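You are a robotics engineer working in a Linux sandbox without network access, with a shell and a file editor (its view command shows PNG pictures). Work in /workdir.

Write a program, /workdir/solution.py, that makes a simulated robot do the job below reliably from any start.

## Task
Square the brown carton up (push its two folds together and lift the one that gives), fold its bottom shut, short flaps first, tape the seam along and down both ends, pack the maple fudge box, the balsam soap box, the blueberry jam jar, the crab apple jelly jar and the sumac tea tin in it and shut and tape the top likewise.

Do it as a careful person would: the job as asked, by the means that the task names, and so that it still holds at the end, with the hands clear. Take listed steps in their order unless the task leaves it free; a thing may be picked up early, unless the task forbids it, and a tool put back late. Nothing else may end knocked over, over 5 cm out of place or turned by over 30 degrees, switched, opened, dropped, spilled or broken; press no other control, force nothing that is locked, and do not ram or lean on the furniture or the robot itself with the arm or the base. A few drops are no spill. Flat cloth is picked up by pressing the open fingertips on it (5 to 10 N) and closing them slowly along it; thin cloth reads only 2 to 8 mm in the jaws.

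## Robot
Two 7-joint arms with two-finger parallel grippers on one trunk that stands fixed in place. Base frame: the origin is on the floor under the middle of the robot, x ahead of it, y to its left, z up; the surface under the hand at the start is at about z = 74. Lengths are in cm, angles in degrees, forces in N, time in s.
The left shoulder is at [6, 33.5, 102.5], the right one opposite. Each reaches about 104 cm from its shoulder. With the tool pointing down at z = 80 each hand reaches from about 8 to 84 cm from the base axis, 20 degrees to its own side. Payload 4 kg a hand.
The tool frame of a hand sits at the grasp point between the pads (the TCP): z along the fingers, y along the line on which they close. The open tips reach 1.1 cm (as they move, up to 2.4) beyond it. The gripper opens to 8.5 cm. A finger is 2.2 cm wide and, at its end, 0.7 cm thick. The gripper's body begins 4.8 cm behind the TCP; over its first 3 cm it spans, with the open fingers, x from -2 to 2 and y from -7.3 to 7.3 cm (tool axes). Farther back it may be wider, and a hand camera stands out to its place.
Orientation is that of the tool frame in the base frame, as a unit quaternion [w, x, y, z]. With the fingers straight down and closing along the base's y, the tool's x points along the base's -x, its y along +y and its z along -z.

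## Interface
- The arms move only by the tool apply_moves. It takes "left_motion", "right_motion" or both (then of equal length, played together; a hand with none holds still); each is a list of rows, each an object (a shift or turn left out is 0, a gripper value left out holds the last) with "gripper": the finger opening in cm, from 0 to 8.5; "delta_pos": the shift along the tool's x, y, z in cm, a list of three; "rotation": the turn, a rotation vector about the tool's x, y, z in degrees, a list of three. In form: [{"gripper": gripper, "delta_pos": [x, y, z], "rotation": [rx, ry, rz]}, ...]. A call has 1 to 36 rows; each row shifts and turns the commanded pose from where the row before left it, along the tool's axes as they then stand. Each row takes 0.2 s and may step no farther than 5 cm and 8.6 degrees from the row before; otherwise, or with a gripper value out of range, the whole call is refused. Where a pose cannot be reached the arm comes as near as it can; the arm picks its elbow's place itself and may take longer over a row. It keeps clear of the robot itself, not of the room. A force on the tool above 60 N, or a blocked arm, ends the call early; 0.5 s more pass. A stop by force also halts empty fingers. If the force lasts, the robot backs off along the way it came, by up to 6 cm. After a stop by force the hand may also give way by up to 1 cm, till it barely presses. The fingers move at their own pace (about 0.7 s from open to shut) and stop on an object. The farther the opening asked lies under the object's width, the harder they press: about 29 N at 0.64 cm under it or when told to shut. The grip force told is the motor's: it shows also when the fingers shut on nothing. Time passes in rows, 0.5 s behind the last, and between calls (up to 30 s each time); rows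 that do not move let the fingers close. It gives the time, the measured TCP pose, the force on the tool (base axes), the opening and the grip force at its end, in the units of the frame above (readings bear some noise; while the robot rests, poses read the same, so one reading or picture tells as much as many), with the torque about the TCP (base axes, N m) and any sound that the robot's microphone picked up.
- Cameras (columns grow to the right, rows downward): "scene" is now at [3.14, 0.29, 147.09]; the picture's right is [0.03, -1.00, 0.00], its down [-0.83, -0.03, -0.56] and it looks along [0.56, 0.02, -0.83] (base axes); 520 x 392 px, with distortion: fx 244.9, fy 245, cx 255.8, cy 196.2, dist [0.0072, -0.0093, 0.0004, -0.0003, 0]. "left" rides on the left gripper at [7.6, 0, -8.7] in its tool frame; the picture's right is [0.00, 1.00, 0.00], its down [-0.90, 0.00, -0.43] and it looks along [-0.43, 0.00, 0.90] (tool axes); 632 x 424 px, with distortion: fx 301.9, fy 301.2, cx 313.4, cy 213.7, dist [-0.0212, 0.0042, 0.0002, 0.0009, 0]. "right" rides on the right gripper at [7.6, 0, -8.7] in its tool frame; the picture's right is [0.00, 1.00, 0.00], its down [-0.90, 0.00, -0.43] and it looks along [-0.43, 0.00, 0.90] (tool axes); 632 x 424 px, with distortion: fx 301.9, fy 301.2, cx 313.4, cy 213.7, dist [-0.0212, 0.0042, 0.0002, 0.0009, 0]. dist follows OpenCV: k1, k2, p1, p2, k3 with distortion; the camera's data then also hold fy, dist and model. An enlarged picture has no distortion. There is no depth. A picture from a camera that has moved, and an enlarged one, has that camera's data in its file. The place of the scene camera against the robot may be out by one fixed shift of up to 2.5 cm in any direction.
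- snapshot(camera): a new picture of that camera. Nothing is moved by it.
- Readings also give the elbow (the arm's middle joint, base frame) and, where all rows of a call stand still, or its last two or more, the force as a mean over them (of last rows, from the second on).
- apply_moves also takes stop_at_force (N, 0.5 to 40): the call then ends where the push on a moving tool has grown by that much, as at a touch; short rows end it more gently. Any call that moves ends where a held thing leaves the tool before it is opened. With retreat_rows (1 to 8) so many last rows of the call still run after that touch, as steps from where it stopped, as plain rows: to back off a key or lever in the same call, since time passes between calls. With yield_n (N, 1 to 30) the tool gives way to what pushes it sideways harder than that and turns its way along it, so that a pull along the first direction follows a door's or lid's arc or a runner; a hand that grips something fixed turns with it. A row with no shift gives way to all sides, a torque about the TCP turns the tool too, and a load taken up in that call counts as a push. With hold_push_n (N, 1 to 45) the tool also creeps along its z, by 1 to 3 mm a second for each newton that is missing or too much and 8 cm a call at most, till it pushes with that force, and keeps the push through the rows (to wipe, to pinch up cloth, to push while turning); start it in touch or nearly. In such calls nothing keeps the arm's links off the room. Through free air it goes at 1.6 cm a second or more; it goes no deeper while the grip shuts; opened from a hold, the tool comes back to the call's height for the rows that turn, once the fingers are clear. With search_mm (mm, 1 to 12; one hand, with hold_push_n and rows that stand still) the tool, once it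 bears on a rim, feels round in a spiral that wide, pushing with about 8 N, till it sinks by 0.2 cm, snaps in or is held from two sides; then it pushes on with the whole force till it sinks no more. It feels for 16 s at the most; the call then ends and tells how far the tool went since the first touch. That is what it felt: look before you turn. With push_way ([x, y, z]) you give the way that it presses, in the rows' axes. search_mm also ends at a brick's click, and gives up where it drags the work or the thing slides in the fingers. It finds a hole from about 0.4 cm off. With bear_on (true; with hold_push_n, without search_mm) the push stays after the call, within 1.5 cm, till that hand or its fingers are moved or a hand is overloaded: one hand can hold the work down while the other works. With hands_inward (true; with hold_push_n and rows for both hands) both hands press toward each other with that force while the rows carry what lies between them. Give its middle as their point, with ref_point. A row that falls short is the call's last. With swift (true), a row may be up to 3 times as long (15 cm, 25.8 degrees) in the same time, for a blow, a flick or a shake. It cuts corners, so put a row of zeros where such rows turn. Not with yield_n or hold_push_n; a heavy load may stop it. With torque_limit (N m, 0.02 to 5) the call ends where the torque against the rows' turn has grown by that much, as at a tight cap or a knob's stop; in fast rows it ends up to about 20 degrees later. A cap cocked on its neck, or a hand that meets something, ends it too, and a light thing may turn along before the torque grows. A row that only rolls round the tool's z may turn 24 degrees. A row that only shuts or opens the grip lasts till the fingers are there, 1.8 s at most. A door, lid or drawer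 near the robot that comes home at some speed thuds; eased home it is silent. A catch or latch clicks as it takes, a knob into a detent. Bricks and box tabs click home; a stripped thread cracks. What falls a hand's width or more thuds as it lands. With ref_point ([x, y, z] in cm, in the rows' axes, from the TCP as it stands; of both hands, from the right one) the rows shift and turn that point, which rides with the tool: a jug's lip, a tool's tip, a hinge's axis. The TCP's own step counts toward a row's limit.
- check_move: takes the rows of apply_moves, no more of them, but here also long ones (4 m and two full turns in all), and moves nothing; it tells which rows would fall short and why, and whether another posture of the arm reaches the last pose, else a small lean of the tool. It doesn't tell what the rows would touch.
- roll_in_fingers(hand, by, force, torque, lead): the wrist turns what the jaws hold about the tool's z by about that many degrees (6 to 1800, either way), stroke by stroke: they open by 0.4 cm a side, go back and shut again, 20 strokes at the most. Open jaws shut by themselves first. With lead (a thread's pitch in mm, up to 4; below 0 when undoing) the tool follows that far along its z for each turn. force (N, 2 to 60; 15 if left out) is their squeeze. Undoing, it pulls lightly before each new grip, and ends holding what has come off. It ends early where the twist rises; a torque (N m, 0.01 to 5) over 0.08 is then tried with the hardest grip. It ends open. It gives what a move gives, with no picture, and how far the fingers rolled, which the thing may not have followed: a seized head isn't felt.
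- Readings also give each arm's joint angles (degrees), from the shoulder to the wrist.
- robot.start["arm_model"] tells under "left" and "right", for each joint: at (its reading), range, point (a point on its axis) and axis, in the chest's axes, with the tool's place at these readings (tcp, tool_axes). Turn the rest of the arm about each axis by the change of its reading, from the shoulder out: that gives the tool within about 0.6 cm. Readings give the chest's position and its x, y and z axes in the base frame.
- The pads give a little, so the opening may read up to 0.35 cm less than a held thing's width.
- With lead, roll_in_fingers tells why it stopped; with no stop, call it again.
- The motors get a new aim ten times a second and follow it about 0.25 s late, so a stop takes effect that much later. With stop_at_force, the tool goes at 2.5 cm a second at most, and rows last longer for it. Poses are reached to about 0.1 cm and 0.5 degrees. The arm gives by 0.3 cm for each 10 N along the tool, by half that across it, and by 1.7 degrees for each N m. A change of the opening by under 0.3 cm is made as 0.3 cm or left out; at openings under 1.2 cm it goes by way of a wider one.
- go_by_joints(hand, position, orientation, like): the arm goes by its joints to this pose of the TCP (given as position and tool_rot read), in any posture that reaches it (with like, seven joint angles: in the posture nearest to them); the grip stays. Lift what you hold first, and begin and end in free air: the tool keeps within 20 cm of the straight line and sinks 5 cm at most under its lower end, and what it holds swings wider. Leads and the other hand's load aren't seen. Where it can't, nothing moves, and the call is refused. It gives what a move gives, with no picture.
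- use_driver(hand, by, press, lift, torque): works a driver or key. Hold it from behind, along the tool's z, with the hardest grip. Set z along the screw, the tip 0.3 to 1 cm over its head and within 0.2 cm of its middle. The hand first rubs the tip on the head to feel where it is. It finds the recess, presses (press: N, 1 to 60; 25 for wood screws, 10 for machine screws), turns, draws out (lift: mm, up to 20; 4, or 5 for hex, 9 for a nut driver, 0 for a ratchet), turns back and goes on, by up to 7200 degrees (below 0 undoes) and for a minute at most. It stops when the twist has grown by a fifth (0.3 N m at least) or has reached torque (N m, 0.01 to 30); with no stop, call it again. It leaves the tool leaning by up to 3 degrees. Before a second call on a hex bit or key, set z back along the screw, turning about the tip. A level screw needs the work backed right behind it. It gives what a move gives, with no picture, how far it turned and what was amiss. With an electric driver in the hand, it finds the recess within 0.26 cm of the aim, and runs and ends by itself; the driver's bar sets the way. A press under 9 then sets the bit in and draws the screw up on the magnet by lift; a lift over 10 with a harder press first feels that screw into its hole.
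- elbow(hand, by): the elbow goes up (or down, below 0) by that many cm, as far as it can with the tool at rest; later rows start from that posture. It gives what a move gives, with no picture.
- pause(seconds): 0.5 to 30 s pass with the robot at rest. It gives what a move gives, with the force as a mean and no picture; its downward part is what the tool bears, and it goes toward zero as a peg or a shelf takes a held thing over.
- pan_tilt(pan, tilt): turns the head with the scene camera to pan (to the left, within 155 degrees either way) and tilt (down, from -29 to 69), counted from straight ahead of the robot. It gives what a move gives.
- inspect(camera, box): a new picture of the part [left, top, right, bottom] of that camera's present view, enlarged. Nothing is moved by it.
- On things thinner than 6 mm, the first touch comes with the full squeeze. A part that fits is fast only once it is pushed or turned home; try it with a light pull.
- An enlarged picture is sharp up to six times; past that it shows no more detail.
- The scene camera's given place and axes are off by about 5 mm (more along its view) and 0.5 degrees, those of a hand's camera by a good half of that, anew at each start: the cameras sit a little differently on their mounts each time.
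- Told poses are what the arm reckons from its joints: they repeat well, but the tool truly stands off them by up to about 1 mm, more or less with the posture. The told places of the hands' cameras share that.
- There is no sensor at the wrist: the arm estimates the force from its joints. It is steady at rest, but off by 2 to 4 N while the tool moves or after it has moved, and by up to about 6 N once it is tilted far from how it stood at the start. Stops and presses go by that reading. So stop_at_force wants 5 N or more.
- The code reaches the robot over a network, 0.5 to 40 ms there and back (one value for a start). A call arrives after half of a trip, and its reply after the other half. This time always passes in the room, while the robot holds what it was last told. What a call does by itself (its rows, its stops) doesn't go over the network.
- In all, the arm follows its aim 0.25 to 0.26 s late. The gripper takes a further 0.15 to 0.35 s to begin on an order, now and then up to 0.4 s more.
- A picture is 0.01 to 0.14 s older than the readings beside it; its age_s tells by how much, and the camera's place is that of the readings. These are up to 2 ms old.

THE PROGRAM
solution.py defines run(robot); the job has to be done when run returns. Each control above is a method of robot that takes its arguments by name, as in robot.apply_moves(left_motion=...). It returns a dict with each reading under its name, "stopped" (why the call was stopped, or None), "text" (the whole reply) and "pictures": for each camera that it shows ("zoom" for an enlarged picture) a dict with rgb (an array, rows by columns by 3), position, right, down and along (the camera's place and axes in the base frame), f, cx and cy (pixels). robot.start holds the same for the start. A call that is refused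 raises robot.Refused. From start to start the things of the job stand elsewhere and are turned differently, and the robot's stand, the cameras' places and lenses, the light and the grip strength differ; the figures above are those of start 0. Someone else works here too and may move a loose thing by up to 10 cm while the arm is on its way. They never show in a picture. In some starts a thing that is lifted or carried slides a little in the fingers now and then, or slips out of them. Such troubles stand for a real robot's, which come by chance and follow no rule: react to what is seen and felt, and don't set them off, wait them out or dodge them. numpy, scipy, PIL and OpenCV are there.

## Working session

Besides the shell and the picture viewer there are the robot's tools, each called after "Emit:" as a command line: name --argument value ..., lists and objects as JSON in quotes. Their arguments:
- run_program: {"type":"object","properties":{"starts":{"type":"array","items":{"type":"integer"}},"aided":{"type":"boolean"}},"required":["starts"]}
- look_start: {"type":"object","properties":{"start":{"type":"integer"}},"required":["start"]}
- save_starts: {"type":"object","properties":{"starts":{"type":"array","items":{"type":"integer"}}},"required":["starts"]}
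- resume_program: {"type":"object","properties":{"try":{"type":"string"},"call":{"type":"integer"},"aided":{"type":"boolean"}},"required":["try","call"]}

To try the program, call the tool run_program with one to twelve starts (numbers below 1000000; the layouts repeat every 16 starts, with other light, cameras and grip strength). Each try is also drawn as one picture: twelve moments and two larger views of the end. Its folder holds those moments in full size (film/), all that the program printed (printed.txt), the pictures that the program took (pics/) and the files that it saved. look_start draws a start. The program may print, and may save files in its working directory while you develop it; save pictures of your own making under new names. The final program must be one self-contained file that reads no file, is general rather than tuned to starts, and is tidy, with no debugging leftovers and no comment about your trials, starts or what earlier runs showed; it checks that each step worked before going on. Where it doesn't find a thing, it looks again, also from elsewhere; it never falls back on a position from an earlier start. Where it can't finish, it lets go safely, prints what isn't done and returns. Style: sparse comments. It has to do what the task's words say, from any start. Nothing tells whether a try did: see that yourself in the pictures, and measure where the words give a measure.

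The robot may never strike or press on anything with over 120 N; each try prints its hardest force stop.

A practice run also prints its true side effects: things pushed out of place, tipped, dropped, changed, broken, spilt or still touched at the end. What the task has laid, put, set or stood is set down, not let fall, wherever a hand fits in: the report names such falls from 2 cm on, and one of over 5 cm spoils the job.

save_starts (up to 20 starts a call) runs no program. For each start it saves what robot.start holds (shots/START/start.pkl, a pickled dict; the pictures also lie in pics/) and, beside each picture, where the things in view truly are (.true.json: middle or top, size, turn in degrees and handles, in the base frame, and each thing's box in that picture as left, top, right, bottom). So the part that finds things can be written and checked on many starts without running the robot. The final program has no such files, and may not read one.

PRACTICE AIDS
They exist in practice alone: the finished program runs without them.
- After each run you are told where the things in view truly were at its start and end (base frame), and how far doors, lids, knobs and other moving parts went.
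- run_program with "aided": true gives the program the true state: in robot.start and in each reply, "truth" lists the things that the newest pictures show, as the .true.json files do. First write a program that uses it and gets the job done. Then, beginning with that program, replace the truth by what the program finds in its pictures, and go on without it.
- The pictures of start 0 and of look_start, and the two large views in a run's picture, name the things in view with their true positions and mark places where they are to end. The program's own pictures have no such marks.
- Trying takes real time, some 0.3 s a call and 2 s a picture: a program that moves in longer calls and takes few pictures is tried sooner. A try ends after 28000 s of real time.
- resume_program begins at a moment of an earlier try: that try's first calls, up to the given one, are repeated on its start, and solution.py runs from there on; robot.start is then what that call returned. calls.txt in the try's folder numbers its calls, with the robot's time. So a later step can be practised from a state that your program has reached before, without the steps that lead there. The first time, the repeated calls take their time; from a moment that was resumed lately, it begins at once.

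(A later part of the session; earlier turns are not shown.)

```bash
cd /workdir && wc -l src/*.py
```

```text
   223 src/a_kin.py
   266 src/b_hands.py
   395 src/c_eyes.py
    18 src/collect.py
   841 src/d_job.py
    73 src/dev_check.py
    82 src/dev_eyes.py
   112 src/dev_run.py
    58 src/dev_slip.py
  2068 total
## REAL PROGRAM in src/ (a_kin, b_hands, c_eyes, d_job; dev_*.py only for practice); build with ./b.sh; mock.py = offline reach check
work pose ridge (tape reach): x=clip(48,edge+15.5,foot-18); y=-10-1.5(x-46); yaw=19-2.2(x-46)
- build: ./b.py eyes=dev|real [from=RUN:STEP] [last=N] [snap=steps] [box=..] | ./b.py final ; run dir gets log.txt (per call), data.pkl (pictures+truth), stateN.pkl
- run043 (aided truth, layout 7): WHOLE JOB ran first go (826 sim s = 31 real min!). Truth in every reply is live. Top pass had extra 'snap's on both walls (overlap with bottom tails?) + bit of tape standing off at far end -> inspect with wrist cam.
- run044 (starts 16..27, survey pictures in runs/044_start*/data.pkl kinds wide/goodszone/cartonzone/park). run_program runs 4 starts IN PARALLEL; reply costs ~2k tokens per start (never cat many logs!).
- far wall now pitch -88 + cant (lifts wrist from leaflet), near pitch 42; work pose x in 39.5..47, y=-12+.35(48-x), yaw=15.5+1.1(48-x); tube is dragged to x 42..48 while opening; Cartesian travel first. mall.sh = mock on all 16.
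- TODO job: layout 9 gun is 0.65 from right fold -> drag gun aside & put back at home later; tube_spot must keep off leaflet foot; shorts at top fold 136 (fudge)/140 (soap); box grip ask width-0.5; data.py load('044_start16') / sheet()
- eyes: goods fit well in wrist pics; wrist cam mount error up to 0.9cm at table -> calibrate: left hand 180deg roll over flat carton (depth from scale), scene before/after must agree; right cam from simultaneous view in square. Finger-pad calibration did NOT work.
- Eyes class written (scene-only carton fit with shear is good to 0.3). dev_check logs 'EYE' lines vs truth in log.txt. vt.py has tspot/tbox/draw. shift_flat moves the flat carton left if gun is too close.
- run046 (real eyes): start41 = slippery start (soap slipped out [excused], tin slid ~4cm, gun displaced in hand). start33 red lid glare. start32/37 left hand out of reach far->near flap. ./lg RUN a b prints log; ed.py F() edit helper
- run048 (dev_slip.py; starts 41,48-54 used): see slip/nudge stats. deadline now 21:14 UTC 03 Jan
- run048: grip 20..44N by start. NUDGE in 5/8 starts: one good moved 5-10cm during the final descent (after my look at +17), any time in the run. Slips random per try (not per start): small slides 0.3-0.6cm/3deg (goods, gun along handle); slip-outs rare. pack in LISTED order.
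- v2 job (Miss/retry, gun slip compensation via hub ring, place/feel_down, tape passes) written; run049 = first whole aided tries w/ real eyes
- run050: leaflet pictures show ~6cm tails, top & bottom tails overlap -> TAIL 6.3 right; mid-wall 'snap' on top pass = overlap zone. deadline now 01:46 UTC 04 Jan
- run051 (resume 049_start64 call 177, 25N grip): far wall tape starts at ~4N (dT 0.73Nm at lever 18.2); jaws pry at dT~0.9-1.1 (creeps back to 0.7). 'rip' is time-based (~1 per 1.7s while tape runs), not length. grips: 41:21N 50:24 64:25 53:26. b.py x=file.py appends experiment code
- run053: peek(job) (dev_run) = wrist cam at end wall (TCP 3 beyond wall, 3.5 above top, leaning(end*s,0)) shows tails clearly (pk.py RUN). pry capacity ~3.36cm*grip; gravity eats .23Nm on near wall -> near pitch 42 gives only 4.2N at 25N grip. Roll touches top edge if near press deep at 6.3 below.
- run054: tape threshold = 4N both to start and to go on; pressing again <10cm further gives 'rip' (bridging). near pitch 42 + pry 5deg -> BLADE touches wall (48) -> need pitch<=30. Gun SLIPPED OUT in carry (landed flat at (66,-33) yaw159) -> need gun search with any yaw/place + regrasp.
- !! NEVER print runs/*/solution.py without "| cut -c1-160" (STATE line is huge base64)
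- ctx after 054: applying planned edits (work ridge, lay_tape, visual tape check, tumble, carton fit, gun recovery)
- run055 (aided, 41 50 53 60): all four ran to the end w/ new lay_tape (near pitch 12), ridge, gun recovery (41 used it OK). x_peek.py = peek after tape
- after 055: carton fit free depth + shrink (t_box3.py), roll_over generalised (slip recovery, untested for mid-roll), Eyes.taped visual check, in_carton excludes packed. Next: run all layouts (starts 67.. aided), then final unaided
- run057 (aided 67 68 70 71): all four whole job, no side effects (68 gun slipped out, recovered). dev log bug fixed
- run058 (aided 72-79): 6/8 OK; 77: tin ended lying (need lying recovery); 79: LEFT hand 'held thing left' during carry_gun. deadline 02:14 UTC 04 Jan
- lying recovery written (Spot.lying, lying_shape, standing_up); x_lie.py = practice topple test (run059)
```

```bash
cd /workdir && cat src/c_eyes.py
```

```text
def prism(outline, low, high):
    return A([[x, y, z] for x, y in outline for z in (low, high)])


def oblong(half_s, half_l, s=0.0):
    return [(s + a * half_s, b * half_l) for a in (-1, 1) for b in (-1, 1)]


def circle(radius, centre=(0, 0)):
    return [(centre[0] + radius * cosd(a), centre[1] + radius * sind(a)) for a in range(0, 360, 12)]


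def over(value, level, width):
    return np.clip((value - level) / width + 0.5, 0, 1)


# A shape is its tint, the corners of its convex parts of that tint, and further outlines that show as edges.
def good_shape(name, on_card=False):
    length, width, height = GOODS[name]
    tint = ('cream', 'green', 'purple', 'red', 'other')[list(GOODS).index(name)]
    if 'jar' in name:
        return tint, [prism(circle(2.1), height - 1.3, height)], []
    if 'tin' in name and on_card:
        return 'grey', [prism(circle(2.2), height, height)], []
    base = circle(width / 2) if length == width else oblong(length / 2, width / 2)
    body, top = prism(base, 0, height), prism(base, height, height)
    return (tint, [top], [body]) if tint == 'cream' else (tint, [body], [top])


def lying_shape(name):
    """A round good on its side, with its lid toward s."""
    _, width, height = GOODS[name]
    lid, body = ((corners - UP * height / 2) @ rot(Y, -90) + UP * width / 2 for corners in (
        prism(circle(width / 2 - 0.3), height - 1.2, height), prism(circle(width / 2), 0, height - 1.2)))
    tint = good_shape(name)[0]
    return (tint, [lid], [body]) if 'jar' in name else (tint, [body], [lid])


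def carton_shape(half_s, half_l, low, high, shear, lying):
    """Folded card springs back, so the carton is never quite square."""
    skew = np.outer(UP, Y) if lying else np.outer(Y, X)
    corners = prism(oblong(half_s - 0.23, half_l - 0.15), low, high)
    return 'card', [corners + corners @ skew * sind(shear)], []


FLAT_SHAPE = 'card', [A([[s, l, z] for s in (-13.5, 13.5) for l, z in (
    (20.2, 0), (20.2, 0.75), (3.5, 1.4), (-3.5, 0), (-20.2, 0.65), (-20.2, 1.4))])], []
GUN_SHAPE = 'red', [prism(oblong(6.35, 1.05), -1.2, 1.2), prism(circle(3.55, GUN_HUB), 2.4, 2.4)], []
LEAFLET_SHAPE = 'other', [A([[s, l, z] for l in (-21, 21) for s, z in ((0, 0), (19.3, 26.5))])], []


class View:
    """A picture with its camera; colours are taken relative to the grey of the table."""

    def __init__(self, picture, shift=0.0, turn=0.0):
        self.position = rot(UP, turn) @ picture['position'] + shift
        self.axes = rot(UP, turn) @ np.column_stack([picture['right'], picture['down'], picture['along']])
        self.focal = A([picture['f'], picture.get('fy', picture['f'])])
        self.centre = A([picture['cx'], picture['cy']])
        self.dist = picture.get('dist', np.zeros(5))
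        logs = np.log(cv2.GaussianBlur(picture['rgb'].astype(np.float32), (0, 0), 0.8) + 8)
        self.size = A(logs.shape[1::-1])
        table = self.project(A([[[x, y, TABLE] for x in range(35, 67)] for y in range(-75, 37)]))
        pixels = self.sample(logs, table)[self.shows(table)]
        grey = pixels[(np.ptp(pixels, axis=1) < 0.32) & (np.abs(pixels.mean(axis=1) - 4.85) < 0.7)]
        self.tone = logs - (np.median(grey, axis=0) if len(grey) > 50 else np.float32(5))
        r, g, b = self.tone.transpose(2, 0, 1)
        bright, warm, green = (r + g + b) / 3, r - b, g - (r + b) / 2
        lit = over(logs.max(axis=2), 3.9, 0.3)
        self.tints = {'card': lit * over(warm, 0.3, 0.3) * over(green, -0.15, 0.1),
                      'red': lit * over(-green, 0.1, 0.12) * over(warm, 0.17, 0.14) * over(r - g - 2.5 * (g - b), 0, 0.2),
                      'purple': lit * over(-green, 0.14, 0.16) * over(-warm - 0.3 * green, -0.05, 0.1),
                      'green': lit * over(green, 0.08, 0.1) * over(g - r, 0.02, 0.06),
                      'cream': over(bright + warm, 0.22, 0.2) * over(-np.hypot(warm, 2 * green), -0.4, 0.1),
                      'grey': over(-warm, -0.25, 0.2) * over(bright, -0.8, 0.3),
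                      'other': np.maximum(over(np.hypot(warm, 2 * green), 0.14, 0.14), over(bright, 0.17, 0.15)),
                      'table': (np.hypot(warm, 2 * green) < 0.12) * over(-np.abs(bright), -0.3, 0.1)}

    def project(self, p):
        d = (p - self.position) @ self.axes
        x, y = np.moveaxis(d[..., :2] / np.maximum(d[..., 2:], 1), -1, 0)
        k1, k2, p1, p2, _ = self.dist
        rr = np.minimum(x * x + y * y, 3)
        k = 1 + rr * (k1 + rr * k2)
        bent = x * k + 2 * p1 * x * y + p2 * (rr + 2 * x * x), y * k + 2 * p2 * x * y + p1 * (rr + 2 * y * y)
        return (np.stack(bent, axis=-1) * self.focal + self.centre).astype(np.float32)

    def shows(self, pixels):
        return np.all((pixels > 2) & (pixels < self.size - 3), axis=-1)

    def sample(self, image, pixels):
        return cv2.remap(image, pixels.astype(np.float32), None, cv2.INTER_LINEAR, borderMode=cv2.BORDER_REPLICATE)

    def outline(self, corners, spot, count):
        """Points on the outline of a convex part as seen from here, and its outward normals in the picture."""
        pixels = self.project(spot.c + corners @ rot(UP, spot.yaw).T)
        ring = cv2.convexHull(pixels, returnPoints=False)[:, 0]
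        sides = pixels[np.roll(ring, -1)] - pixels[ring]
        ends = np.r_[0, np.cumsum(norm(sides))]
        marks = (np.arange(count) + 0.5) / count * ends[-1]
        side = np.searchsorted(ends, marks) - 1
        part = (marks - ends[side]) / norm(sides)[side]
        points = corners[ring[side]] + (corners[np.roll(ring, -1)[side]] - corners[ring[side]]) * part[:, None]
        return points, unit(sides[side])[:, ::-1] * [1, -1]

    def match(self, shape, spot, shifts, turn, blur):
        """How well the shape's outline parts its tint from the rest, for the spot turned and shifted; up to 1."""
        tint, parts, edges = shape
        spot = Spot(spot.c, spot.yaw + turn)
        apart = max(1.6, blur * self.focal[0] / norm(spot.c - self.position))
        score = 0
        for i, corners in enumerate(parts + edges):
            points, normals = self.outline(corners, spot, 120 if tint == 'card' else 48)
            pixels = self.project(spot.c + points @ rot(UP, spot.yaw).T + shifts[:, None])
            inner, outer = pixels - normals * apart, pixels + normals * apart
            step = norm(self.sample(self.tone, inner) - self.sample(self.tone, outer))
            step = step / (step + 0.25)
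            if i < len(parts):
                inner, outer = self.sample(self.tints[tint], inner), self.sample(self.tints[tint], outer)
                step = 0.7 * (inner - outer) + 0.5 * step * np.maximum(inner, 0.3)
            score = score + (step * self.shows(pixels)).mean(axis=-1) * (1 if i < len(parts) else 0.5)
        return score / (len(parts) + 0.5 * len(edges))


def fit(views, shape, seeds, reach, swing, allowed=None, depth=0.0):
    """The spot within reach and swing of a seed where the shape matches best, and its score.

    With depth, the shape may also move that far along the line of sight.
    """
    size = max(np.ptp(np.vstack(shape[1]), axis=0)[:2]) / 2
    first = min(max(1.0, size / 8), max(reach, 0.5) / 2)

    def search(spot, step, n, turns, deep):
        ray = unit(spot.c - views[0].position)
        grid = np.arange(-n, n + 1) * step
        shifts = A([[x, y, 0] for x in grid for y in grid])[:, None] + np.outer(np.unique([-deep, 0, deep]), ray)
        shifts = shifts.reshape(-1, 3)
        scores = A([sum(view.match(shape, spot, shifts, turn, 0.75 * step) for view in views) for turn in turns])
        if allowed:
            scores = scores - 9 * ~allowed(spot.c + shifts)
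        i, k = np.unravel_index(np.argmax(scores), scores.shape)
        return scores[i, k], Spot(spot.c + shifts[k], spot.yaw + turns[i])

    turn = min(swing, np.degrees(1.2 * first / size))
    turns = np.arange(-np.ceil(swing / turn), np.ceil(swing / turn) + 1) * turn if swing else [0]
    coarse = sorted((search(seed, first, int(np.ceil(reach / first)), turns, 0) for seed in seeds), key=lambda f: -f[0])
    fine = []
    for _, spot in coarse[:5]:
        for scale in 0.65 ** np.arange(1, 10):
            turns = np.unique(np.arange(-2, 3) * turn * scale)
            score, spot = search(spot, first * scale, 2, turns, depth * scale)
        fine.append((spot, score))
    return max(fine, key=lambda f: f[1])


def tiles(xs, ys, z=TABLE, yaw=0):
    return [Spot([x, y, z], yaw) for x in xs for y in ys]


def border(views, inward, nearest, farthest, span):
    """The table's border that faces against the yaw inward, as a spot on it whose s points onto the table."""
    depths = np.arange(nearest - 3, farthest + 3, 0.5)
    found = []
    for turn in range(-6, 7):
        line = Spot([0, 0, TABLE], inward + turn)
        grid = line.c + depths[:, None, None] * line.s + np.arange(*span)[:, None] * line.l
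        table = np.max([view.sample(view.tints['table'].astype(np.float32), pixels) * view.shows(pixels)
                        for view in views for pixels in [view.project(grid)]], axis=0).mean(axis=1)
        rise = np.convolve(table, [1, 2, 2, 2, 0, -2, -2, -2, -1], 'valid')
        found.append((rise.max(), Spot(line.at(depths[rise.argmax() + 4]), line.yaw)))
    return max(found, key=lambda f: f[0])[1]


class Eyes:
    """Finds things by their shapes. What it cannot find, it gives as None."""

    def __init__(self, robot, hands):
        self.robot, self.hands = robot, hands
        self.shift = {camera: np.zeros(3) for camera in HANDS + ('scene',)}
        self.turn, self.pan = 0.0, None

    def face(self, pan):
        if pan != self.pan:
            self.pan = pan
            self.robot.pan_tilt(pan=pan, tilt=57)
            self.wide()

    def seek(self, look, what):
        """Looks again with the head turned where the first look fails."""
        for pan in (-5, 12, -22):
            self.face(pan)
            found = look()
            if found:
                break
        self.face(-5)
        if not found:
            raise Miss(what + ' is not to be seen')
        return found

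    def from_hand(self, hand):
        return View(self.robot.snapshot(camera=hand)['pictures'][hand], self.hands.pose(hand)[1] @ self.shift[hand])

    def wide(self):
        self.picture = self.robot.snapshot(camera='scene')['pictures']['scene']
        return View(self.picture, self.shift['scene'], self.turn)

    def close_up(self, spot, half_s, half_l, top):
        view = View(self.picture, self.shift['scene'], self.turn)
        corners = at_height(spot.c, 0) + prism(oblong(half_s, half_l), TABLE, top) @ rot(UP, spot.yaw).T
        pixels = view.project(corners)
        low = np.clip(pixels.min(axis=0), 0, view.size - 60)
        high = np.clip(pixels.max(axis=0), low + 60, view.size)
        reply = self.robot.inspect(camera='scene', box=[int(v) for v in (*low, *high)])
        return View(reply['pictures']['zoom'], self.shift['scene'], self.turn)

    @staticmethod
    def sure(found, least=0.35):
        return found[0] if found[1] > least else None

    def flat_from_above(self, depth=0.0):
        spot, _ = fit([self.wide()], FLAT_SHAPE, tiles(range(30, 71, 12), range(-40, 9, 12)), 6, 35)
        return self.sure(fit([self.close_up(spot, 18, 25, TABLE)], FLAT_SHAPE, [spot], 1.5, 2, depth=depth))

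    def measure_hand_camera(self, hand, flat):
        """Rolling the hand by half a turn reverses what its camera is off by. Gives the carton's true place."""
        hands = self.hands
        side = flat.l * SIDE[hand]
        options = []
        for lean in (5, 20, 35):
            z = -UP * cosd(lean) - side * sind(lean)
            for way in (1, -1):
                for end in (1, -1):
                    R = tool(z, end * flat.s)
                    poses = [(flat.c + S @ [3, 0, -29], S) for a in range(0, 181, 20) for S in [R @ rot(UP, way * a)]]
                    room = min((hands.from_blocks(p + HAND_BALLS[:, :3] @ R.T) - HAND_BALLS[:, 3]).min() for p, R in poses)
                    options.append((hands.cost(hand, poses) + lean / 20 + max(0, 3 - room), poses))
        poses = min(options, key=lambda option: option[0])[1]
        hands.travel(hand, poses, gap=8.5)
        self.shift[hand] = np.zeros(3)
        rows, seen = [], []
        for i in range(2):
            if i:
                hands.go(**{hand: poses[1:]}, turn=8.5)
            seen.append(self.sure(fit([self.from_hand(hand)], FLAT_SHAPE, [flat], 4, 4, depth=0.8), 0.3))
            rows.append(np.column_stack([X, Y, -hands.pose(hand)[1]]))
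        hands.park(hand)
        if None in seen:
            return None
        x, y, *shift = np.linalg.lstsq(np.vstack(rows), np.hstack([s.c - UP * TABLE for s in seen]), rcond=None)[0]
        self.shift[hand] = A(shift)
        return Spot([x, y, TABLE], (seen[0].yaw + seen[1].yaw) / 2)

    def measure_cameras(self):
        """All the cameras sit a little off their told places. The flat carton shows by how much."""
        self.shift['scene'], self.turn = np.zeros(3), 0.0
        before = self.flat_from_above(2.2)
        if not before:
            return None
        left, right = (self.measure_hand_camera(h, Spot(at_height(before.c, TABLE), before.yaw)) for h in HANDS)
        after = self.flat_from_above(2.2)
        if not (left and right and after and after.near(before, 0.5, 1) and left.near(right, 0.7, 2)):
            return None
        flat, seen = left.toward(right, 0.5), before.toward(after, 0.5)
        self.turn = flat.yaw - seen.yaw
        self.shift['scene'] = flat.c - rot(UP, self.turn) @ seen.c
        return flat

    def leaflet(self):
        return self.sure(fit([self.wide()], LEAFLET_SHAPE, tiles(range(58, 95, 12), range(-40, 21, 12)), 6, 25), 0.3)

    def borders(self, things):
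        views = [self.wide(), self.from_hand('left')]
        x, y = A([spot.c[:2] for spot in things]).T
        return border(views, 0, 10, x.min(), (-40, 35)), border(views, -90, -75, -y.max(), (20, 70))

    def goods(self, names):
        """What the head does not see, the left hand looks for from above."""
        found = dict.fromkeys(names)
        for place in (None, (40, 25), (55, 5), (35, 0)):
            missing = sorted((name for name in names if not found[name]), key=lambda name: 'tin' in name)
            if missing and place:
                self.hands.travel('left', [(A([*place, 106.0]), leaning(-X, 0))], gap=8.5)
            if missing:
                view = self.from_hand('left') if place else self.close_up(Spot([46, 15, TABLE], 0), 32, 32, TABLE + 6)
            for name in missing:
                found[name] = self.find_good(view, name, tiles(range(20, 78, 10), range(-12, 50, 10)), 5, found)
        if not all(found.values()):
            raise Trouble('the %s is not to be seen' % next(name for name in names if not found[name]))
        return found

    def find_good(self, view, name, seeds, reach, others):
        def allowed(p):
            gaps = [norm((p - spot.c)[:, :2]) - 4.5 for other, spot in others.items() if spot and other != name]
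            return np.min(gaps + [self.hands.from_blocks(p)], axis=0) > 0

        found = fit([view], good_shape(name), seeds, reach, 90 * ('box' in name), allowed)
        if 'box' not in name and found[1] < 0.75:
            spot, _ = fit([view], lying_shape(name), seeds, reach, 180, allowed)
            spot, score = fit([view], lying_shape(name), [spot, Spot(spot.c, spot.yaw + 180)], 3, 15, allowed)
            if score > found[1] + 0.05:
                found = Spot(spot.c, spot.yaw, True), score
        return self.sure(found, 0.54)

    def good(self, name, goods):
        prior = goods[name]
        seeds = [Spot(prior.at(s, l), prior.yaw) for s in (-8, 0, 8) for l in (-8, 0, 8)]
        found = self.find_good(self.from_hand('left'), name, seeds, 4, goods)
        period = 360 if prior.lying or found and found.lying else 180
        return found and Spot(found.c, prior.yaw + wrap(found.yaw - prior.yaw, period), found.lying)

    def in_carton(self, name, box, others):
        def allowed(p):
            gaps = [from_good(p, other, spot) - 1.5 for other, spot in others.items()]
            return np.min(gaps + [-1.5 - outside(p, box, LONG / 2, WIDE / 2)], axis=0) > 0

        seeds = [Spot(at_height(box.at(s, l), TABLE + 0.5), box.yaw) for s in (-7, 0, 7) for l in (-3.5, 3.5)]
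        view = self.from_hand('left')
        return self.sure(fit([view], good_shape(name, True), seeds, 3.5, 90 * ('box' in name), allowed))

    def flat(self, prior):
        views = [self.from_hand(hand) for hand in HANDS]
        return self.sure(fit(views, FLAT_SHAPE, [prior], 3, 5), 0.6)

    def gun_from_above(self):
        seeds = tiles(range(16, 81, 10), range(-84, -10, 10), GUN_LEVEL)
        return self.sure(fit([self.wide(), self.from_hand('right')], GUN_SHAPE, seeds, 5, 180), 0.6)

    def gun(self, prior):
        return self.sure(fit([self.from_hand('right')], GUN_SHAPE, [prior], 4, 12), 0.55)

    def carton(self, prior, half_s, half_l, top, lying=False):
        """The best match near the prior, and its score."""
        shapes = [carton_shape(half_s, half_l, TABLE - prior.c[2], top - prior.c[2], shear, lying)
                  for shear in range(-6, 7, 2)]
        spot, _ = fit([self.close_up(prior, half_s + 13, half_l + 13, top)], shapes[3], [prior], 12, 35)
        view = self.close_up(spot, half_s + 4, half_l + 4, top)
        spot, score = max((fit([view], shape, [spot], 1.5, 3, depth=1.5) for shape in shapes), key=lambda f: f[1])
        ray = spot.c - view.position
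        return Spot(spot.c + ray * (prior.c[2] - spot.c[2]) / ray[2], spot.yaw), score

    def taped(self, box):
        """The head sees the seam and the near wall, the right hand the far wall."""
        def shows(view, line):
            tones = view.sample(view.tone, view.project(A([line + box.l * l for l in (-4.2, -1, 1, 4.2)])))
            steps = np.diff(tones, axis=0)[::2]
            return np.mean(norm(steps - 0.8 * steps.mean(axis=-1, keepdims=True)).min(axis=0) > 0.1) > 0.8

        far, near = (A([box.at(end * HALF_LONG, 0, -down) for down in np.linspace(1, 4.5, 12)]) for end in (1, -1))
        seam = A([box.at(s, 0, CARD / 2) for s in range(-11, 12)])
        peek = box.at(HALF_LONG + 3, 0, 3.5), leaning(box.s, 0)
        view = self.close_up(box, HALF_LONG + 2, HALF_WIDE + 2, box.c[2])
        self.hands.travel('right', [shifted(peek, UP * 5), peek], gap=8.5)
        self.hands.go(right=peek)
        whole = shows(self.from_hand('right'), far) and shows(view, seam) and shows(view, near)
        self.hands.back_off('right')
        return whole

    def gun_in_hand(self):
        """The hub's shift in the gun's axes and its turn about the closing line, from the dark ring round it."""
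        view, (p, R) = self.from_hand('right'), self.hands.pose('right')
        axes = R @ leaning(X, 0).T
        view.position, view.axes = (view.position - p) @ axes + GUN_GRASP - GUN_HUB, axes.T @ view.axes
        ring = A([[cosd(a), sind(a), 0] for a in range(0, 360, 4)])

        def pixels(slip, points):
            return view.project(slip[:3] + points @ rot(Y, slip[3]).T)

        def red_inside(slip):
            inner, outer = (pixels(slip, ring[None] * radius) for radius in (3.35, 3.85))
            red = view.tints['red']
            return np.mean((view.sample(red, inner) - view.sample(red, outer)) * view.shows(outer))

        slip = max((A([x, 0, z, turn]) for x in np.arange(-1.5, 3.5, 0.25) for z in np.arange(-3.5, 2, 0.25)
                    for turn in (-10, 5, 20)), key=red_inside)
        dark = cv2.morphologyEx(view.tone.max(axis=2), cv2.MORPH_BLACKHAT, np.ones((19, 19), np.uint8))
        for span in (0.5, 0.3, 0.15):
            across = pixels(slip, ring[:, None] * np.linspace(3.6 - span, 3.6 + span, 61)[:, None])
            depth = view.sample(dark, across) * view.shows(across).all(axis=1)[:, None]
            seen = depth.max(axis=1) > 0.3
            if seen.sum() < 20:
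                return None
            weight = np.maximum(depth - 0.6 * depth.max(axis=1, keepdims=True), 0)[seen, :, None]
            marks, points = (across[seen] * weight).sum(axis=1) / weight.sum(axis=1), ring[seen] * 3.6
            normals = unit(pixels(slip, points @ rot(UP, 1)) - pixels(slip, points))[:, ::-1] * [1, -1]

            def misses(slip):
                return np.r_[((pixels(slip, points) - marks) * normals).sum(axis=1), slip[1]]

            def slopes(slip):
                return A([(misses(slip + d) - misses(slip)) / d.max() for d in np.diag([0.02, 0.02, 0.02, 0.3])]).T

            slip = least_squares(misses, slip, slopes, loss='soft_l1', x_scale=[1, 1, 1, 10]).x
        return slip * [1, 0, 1, 1] if np.median(np.abs(misses(slip))) < 1 else None
```

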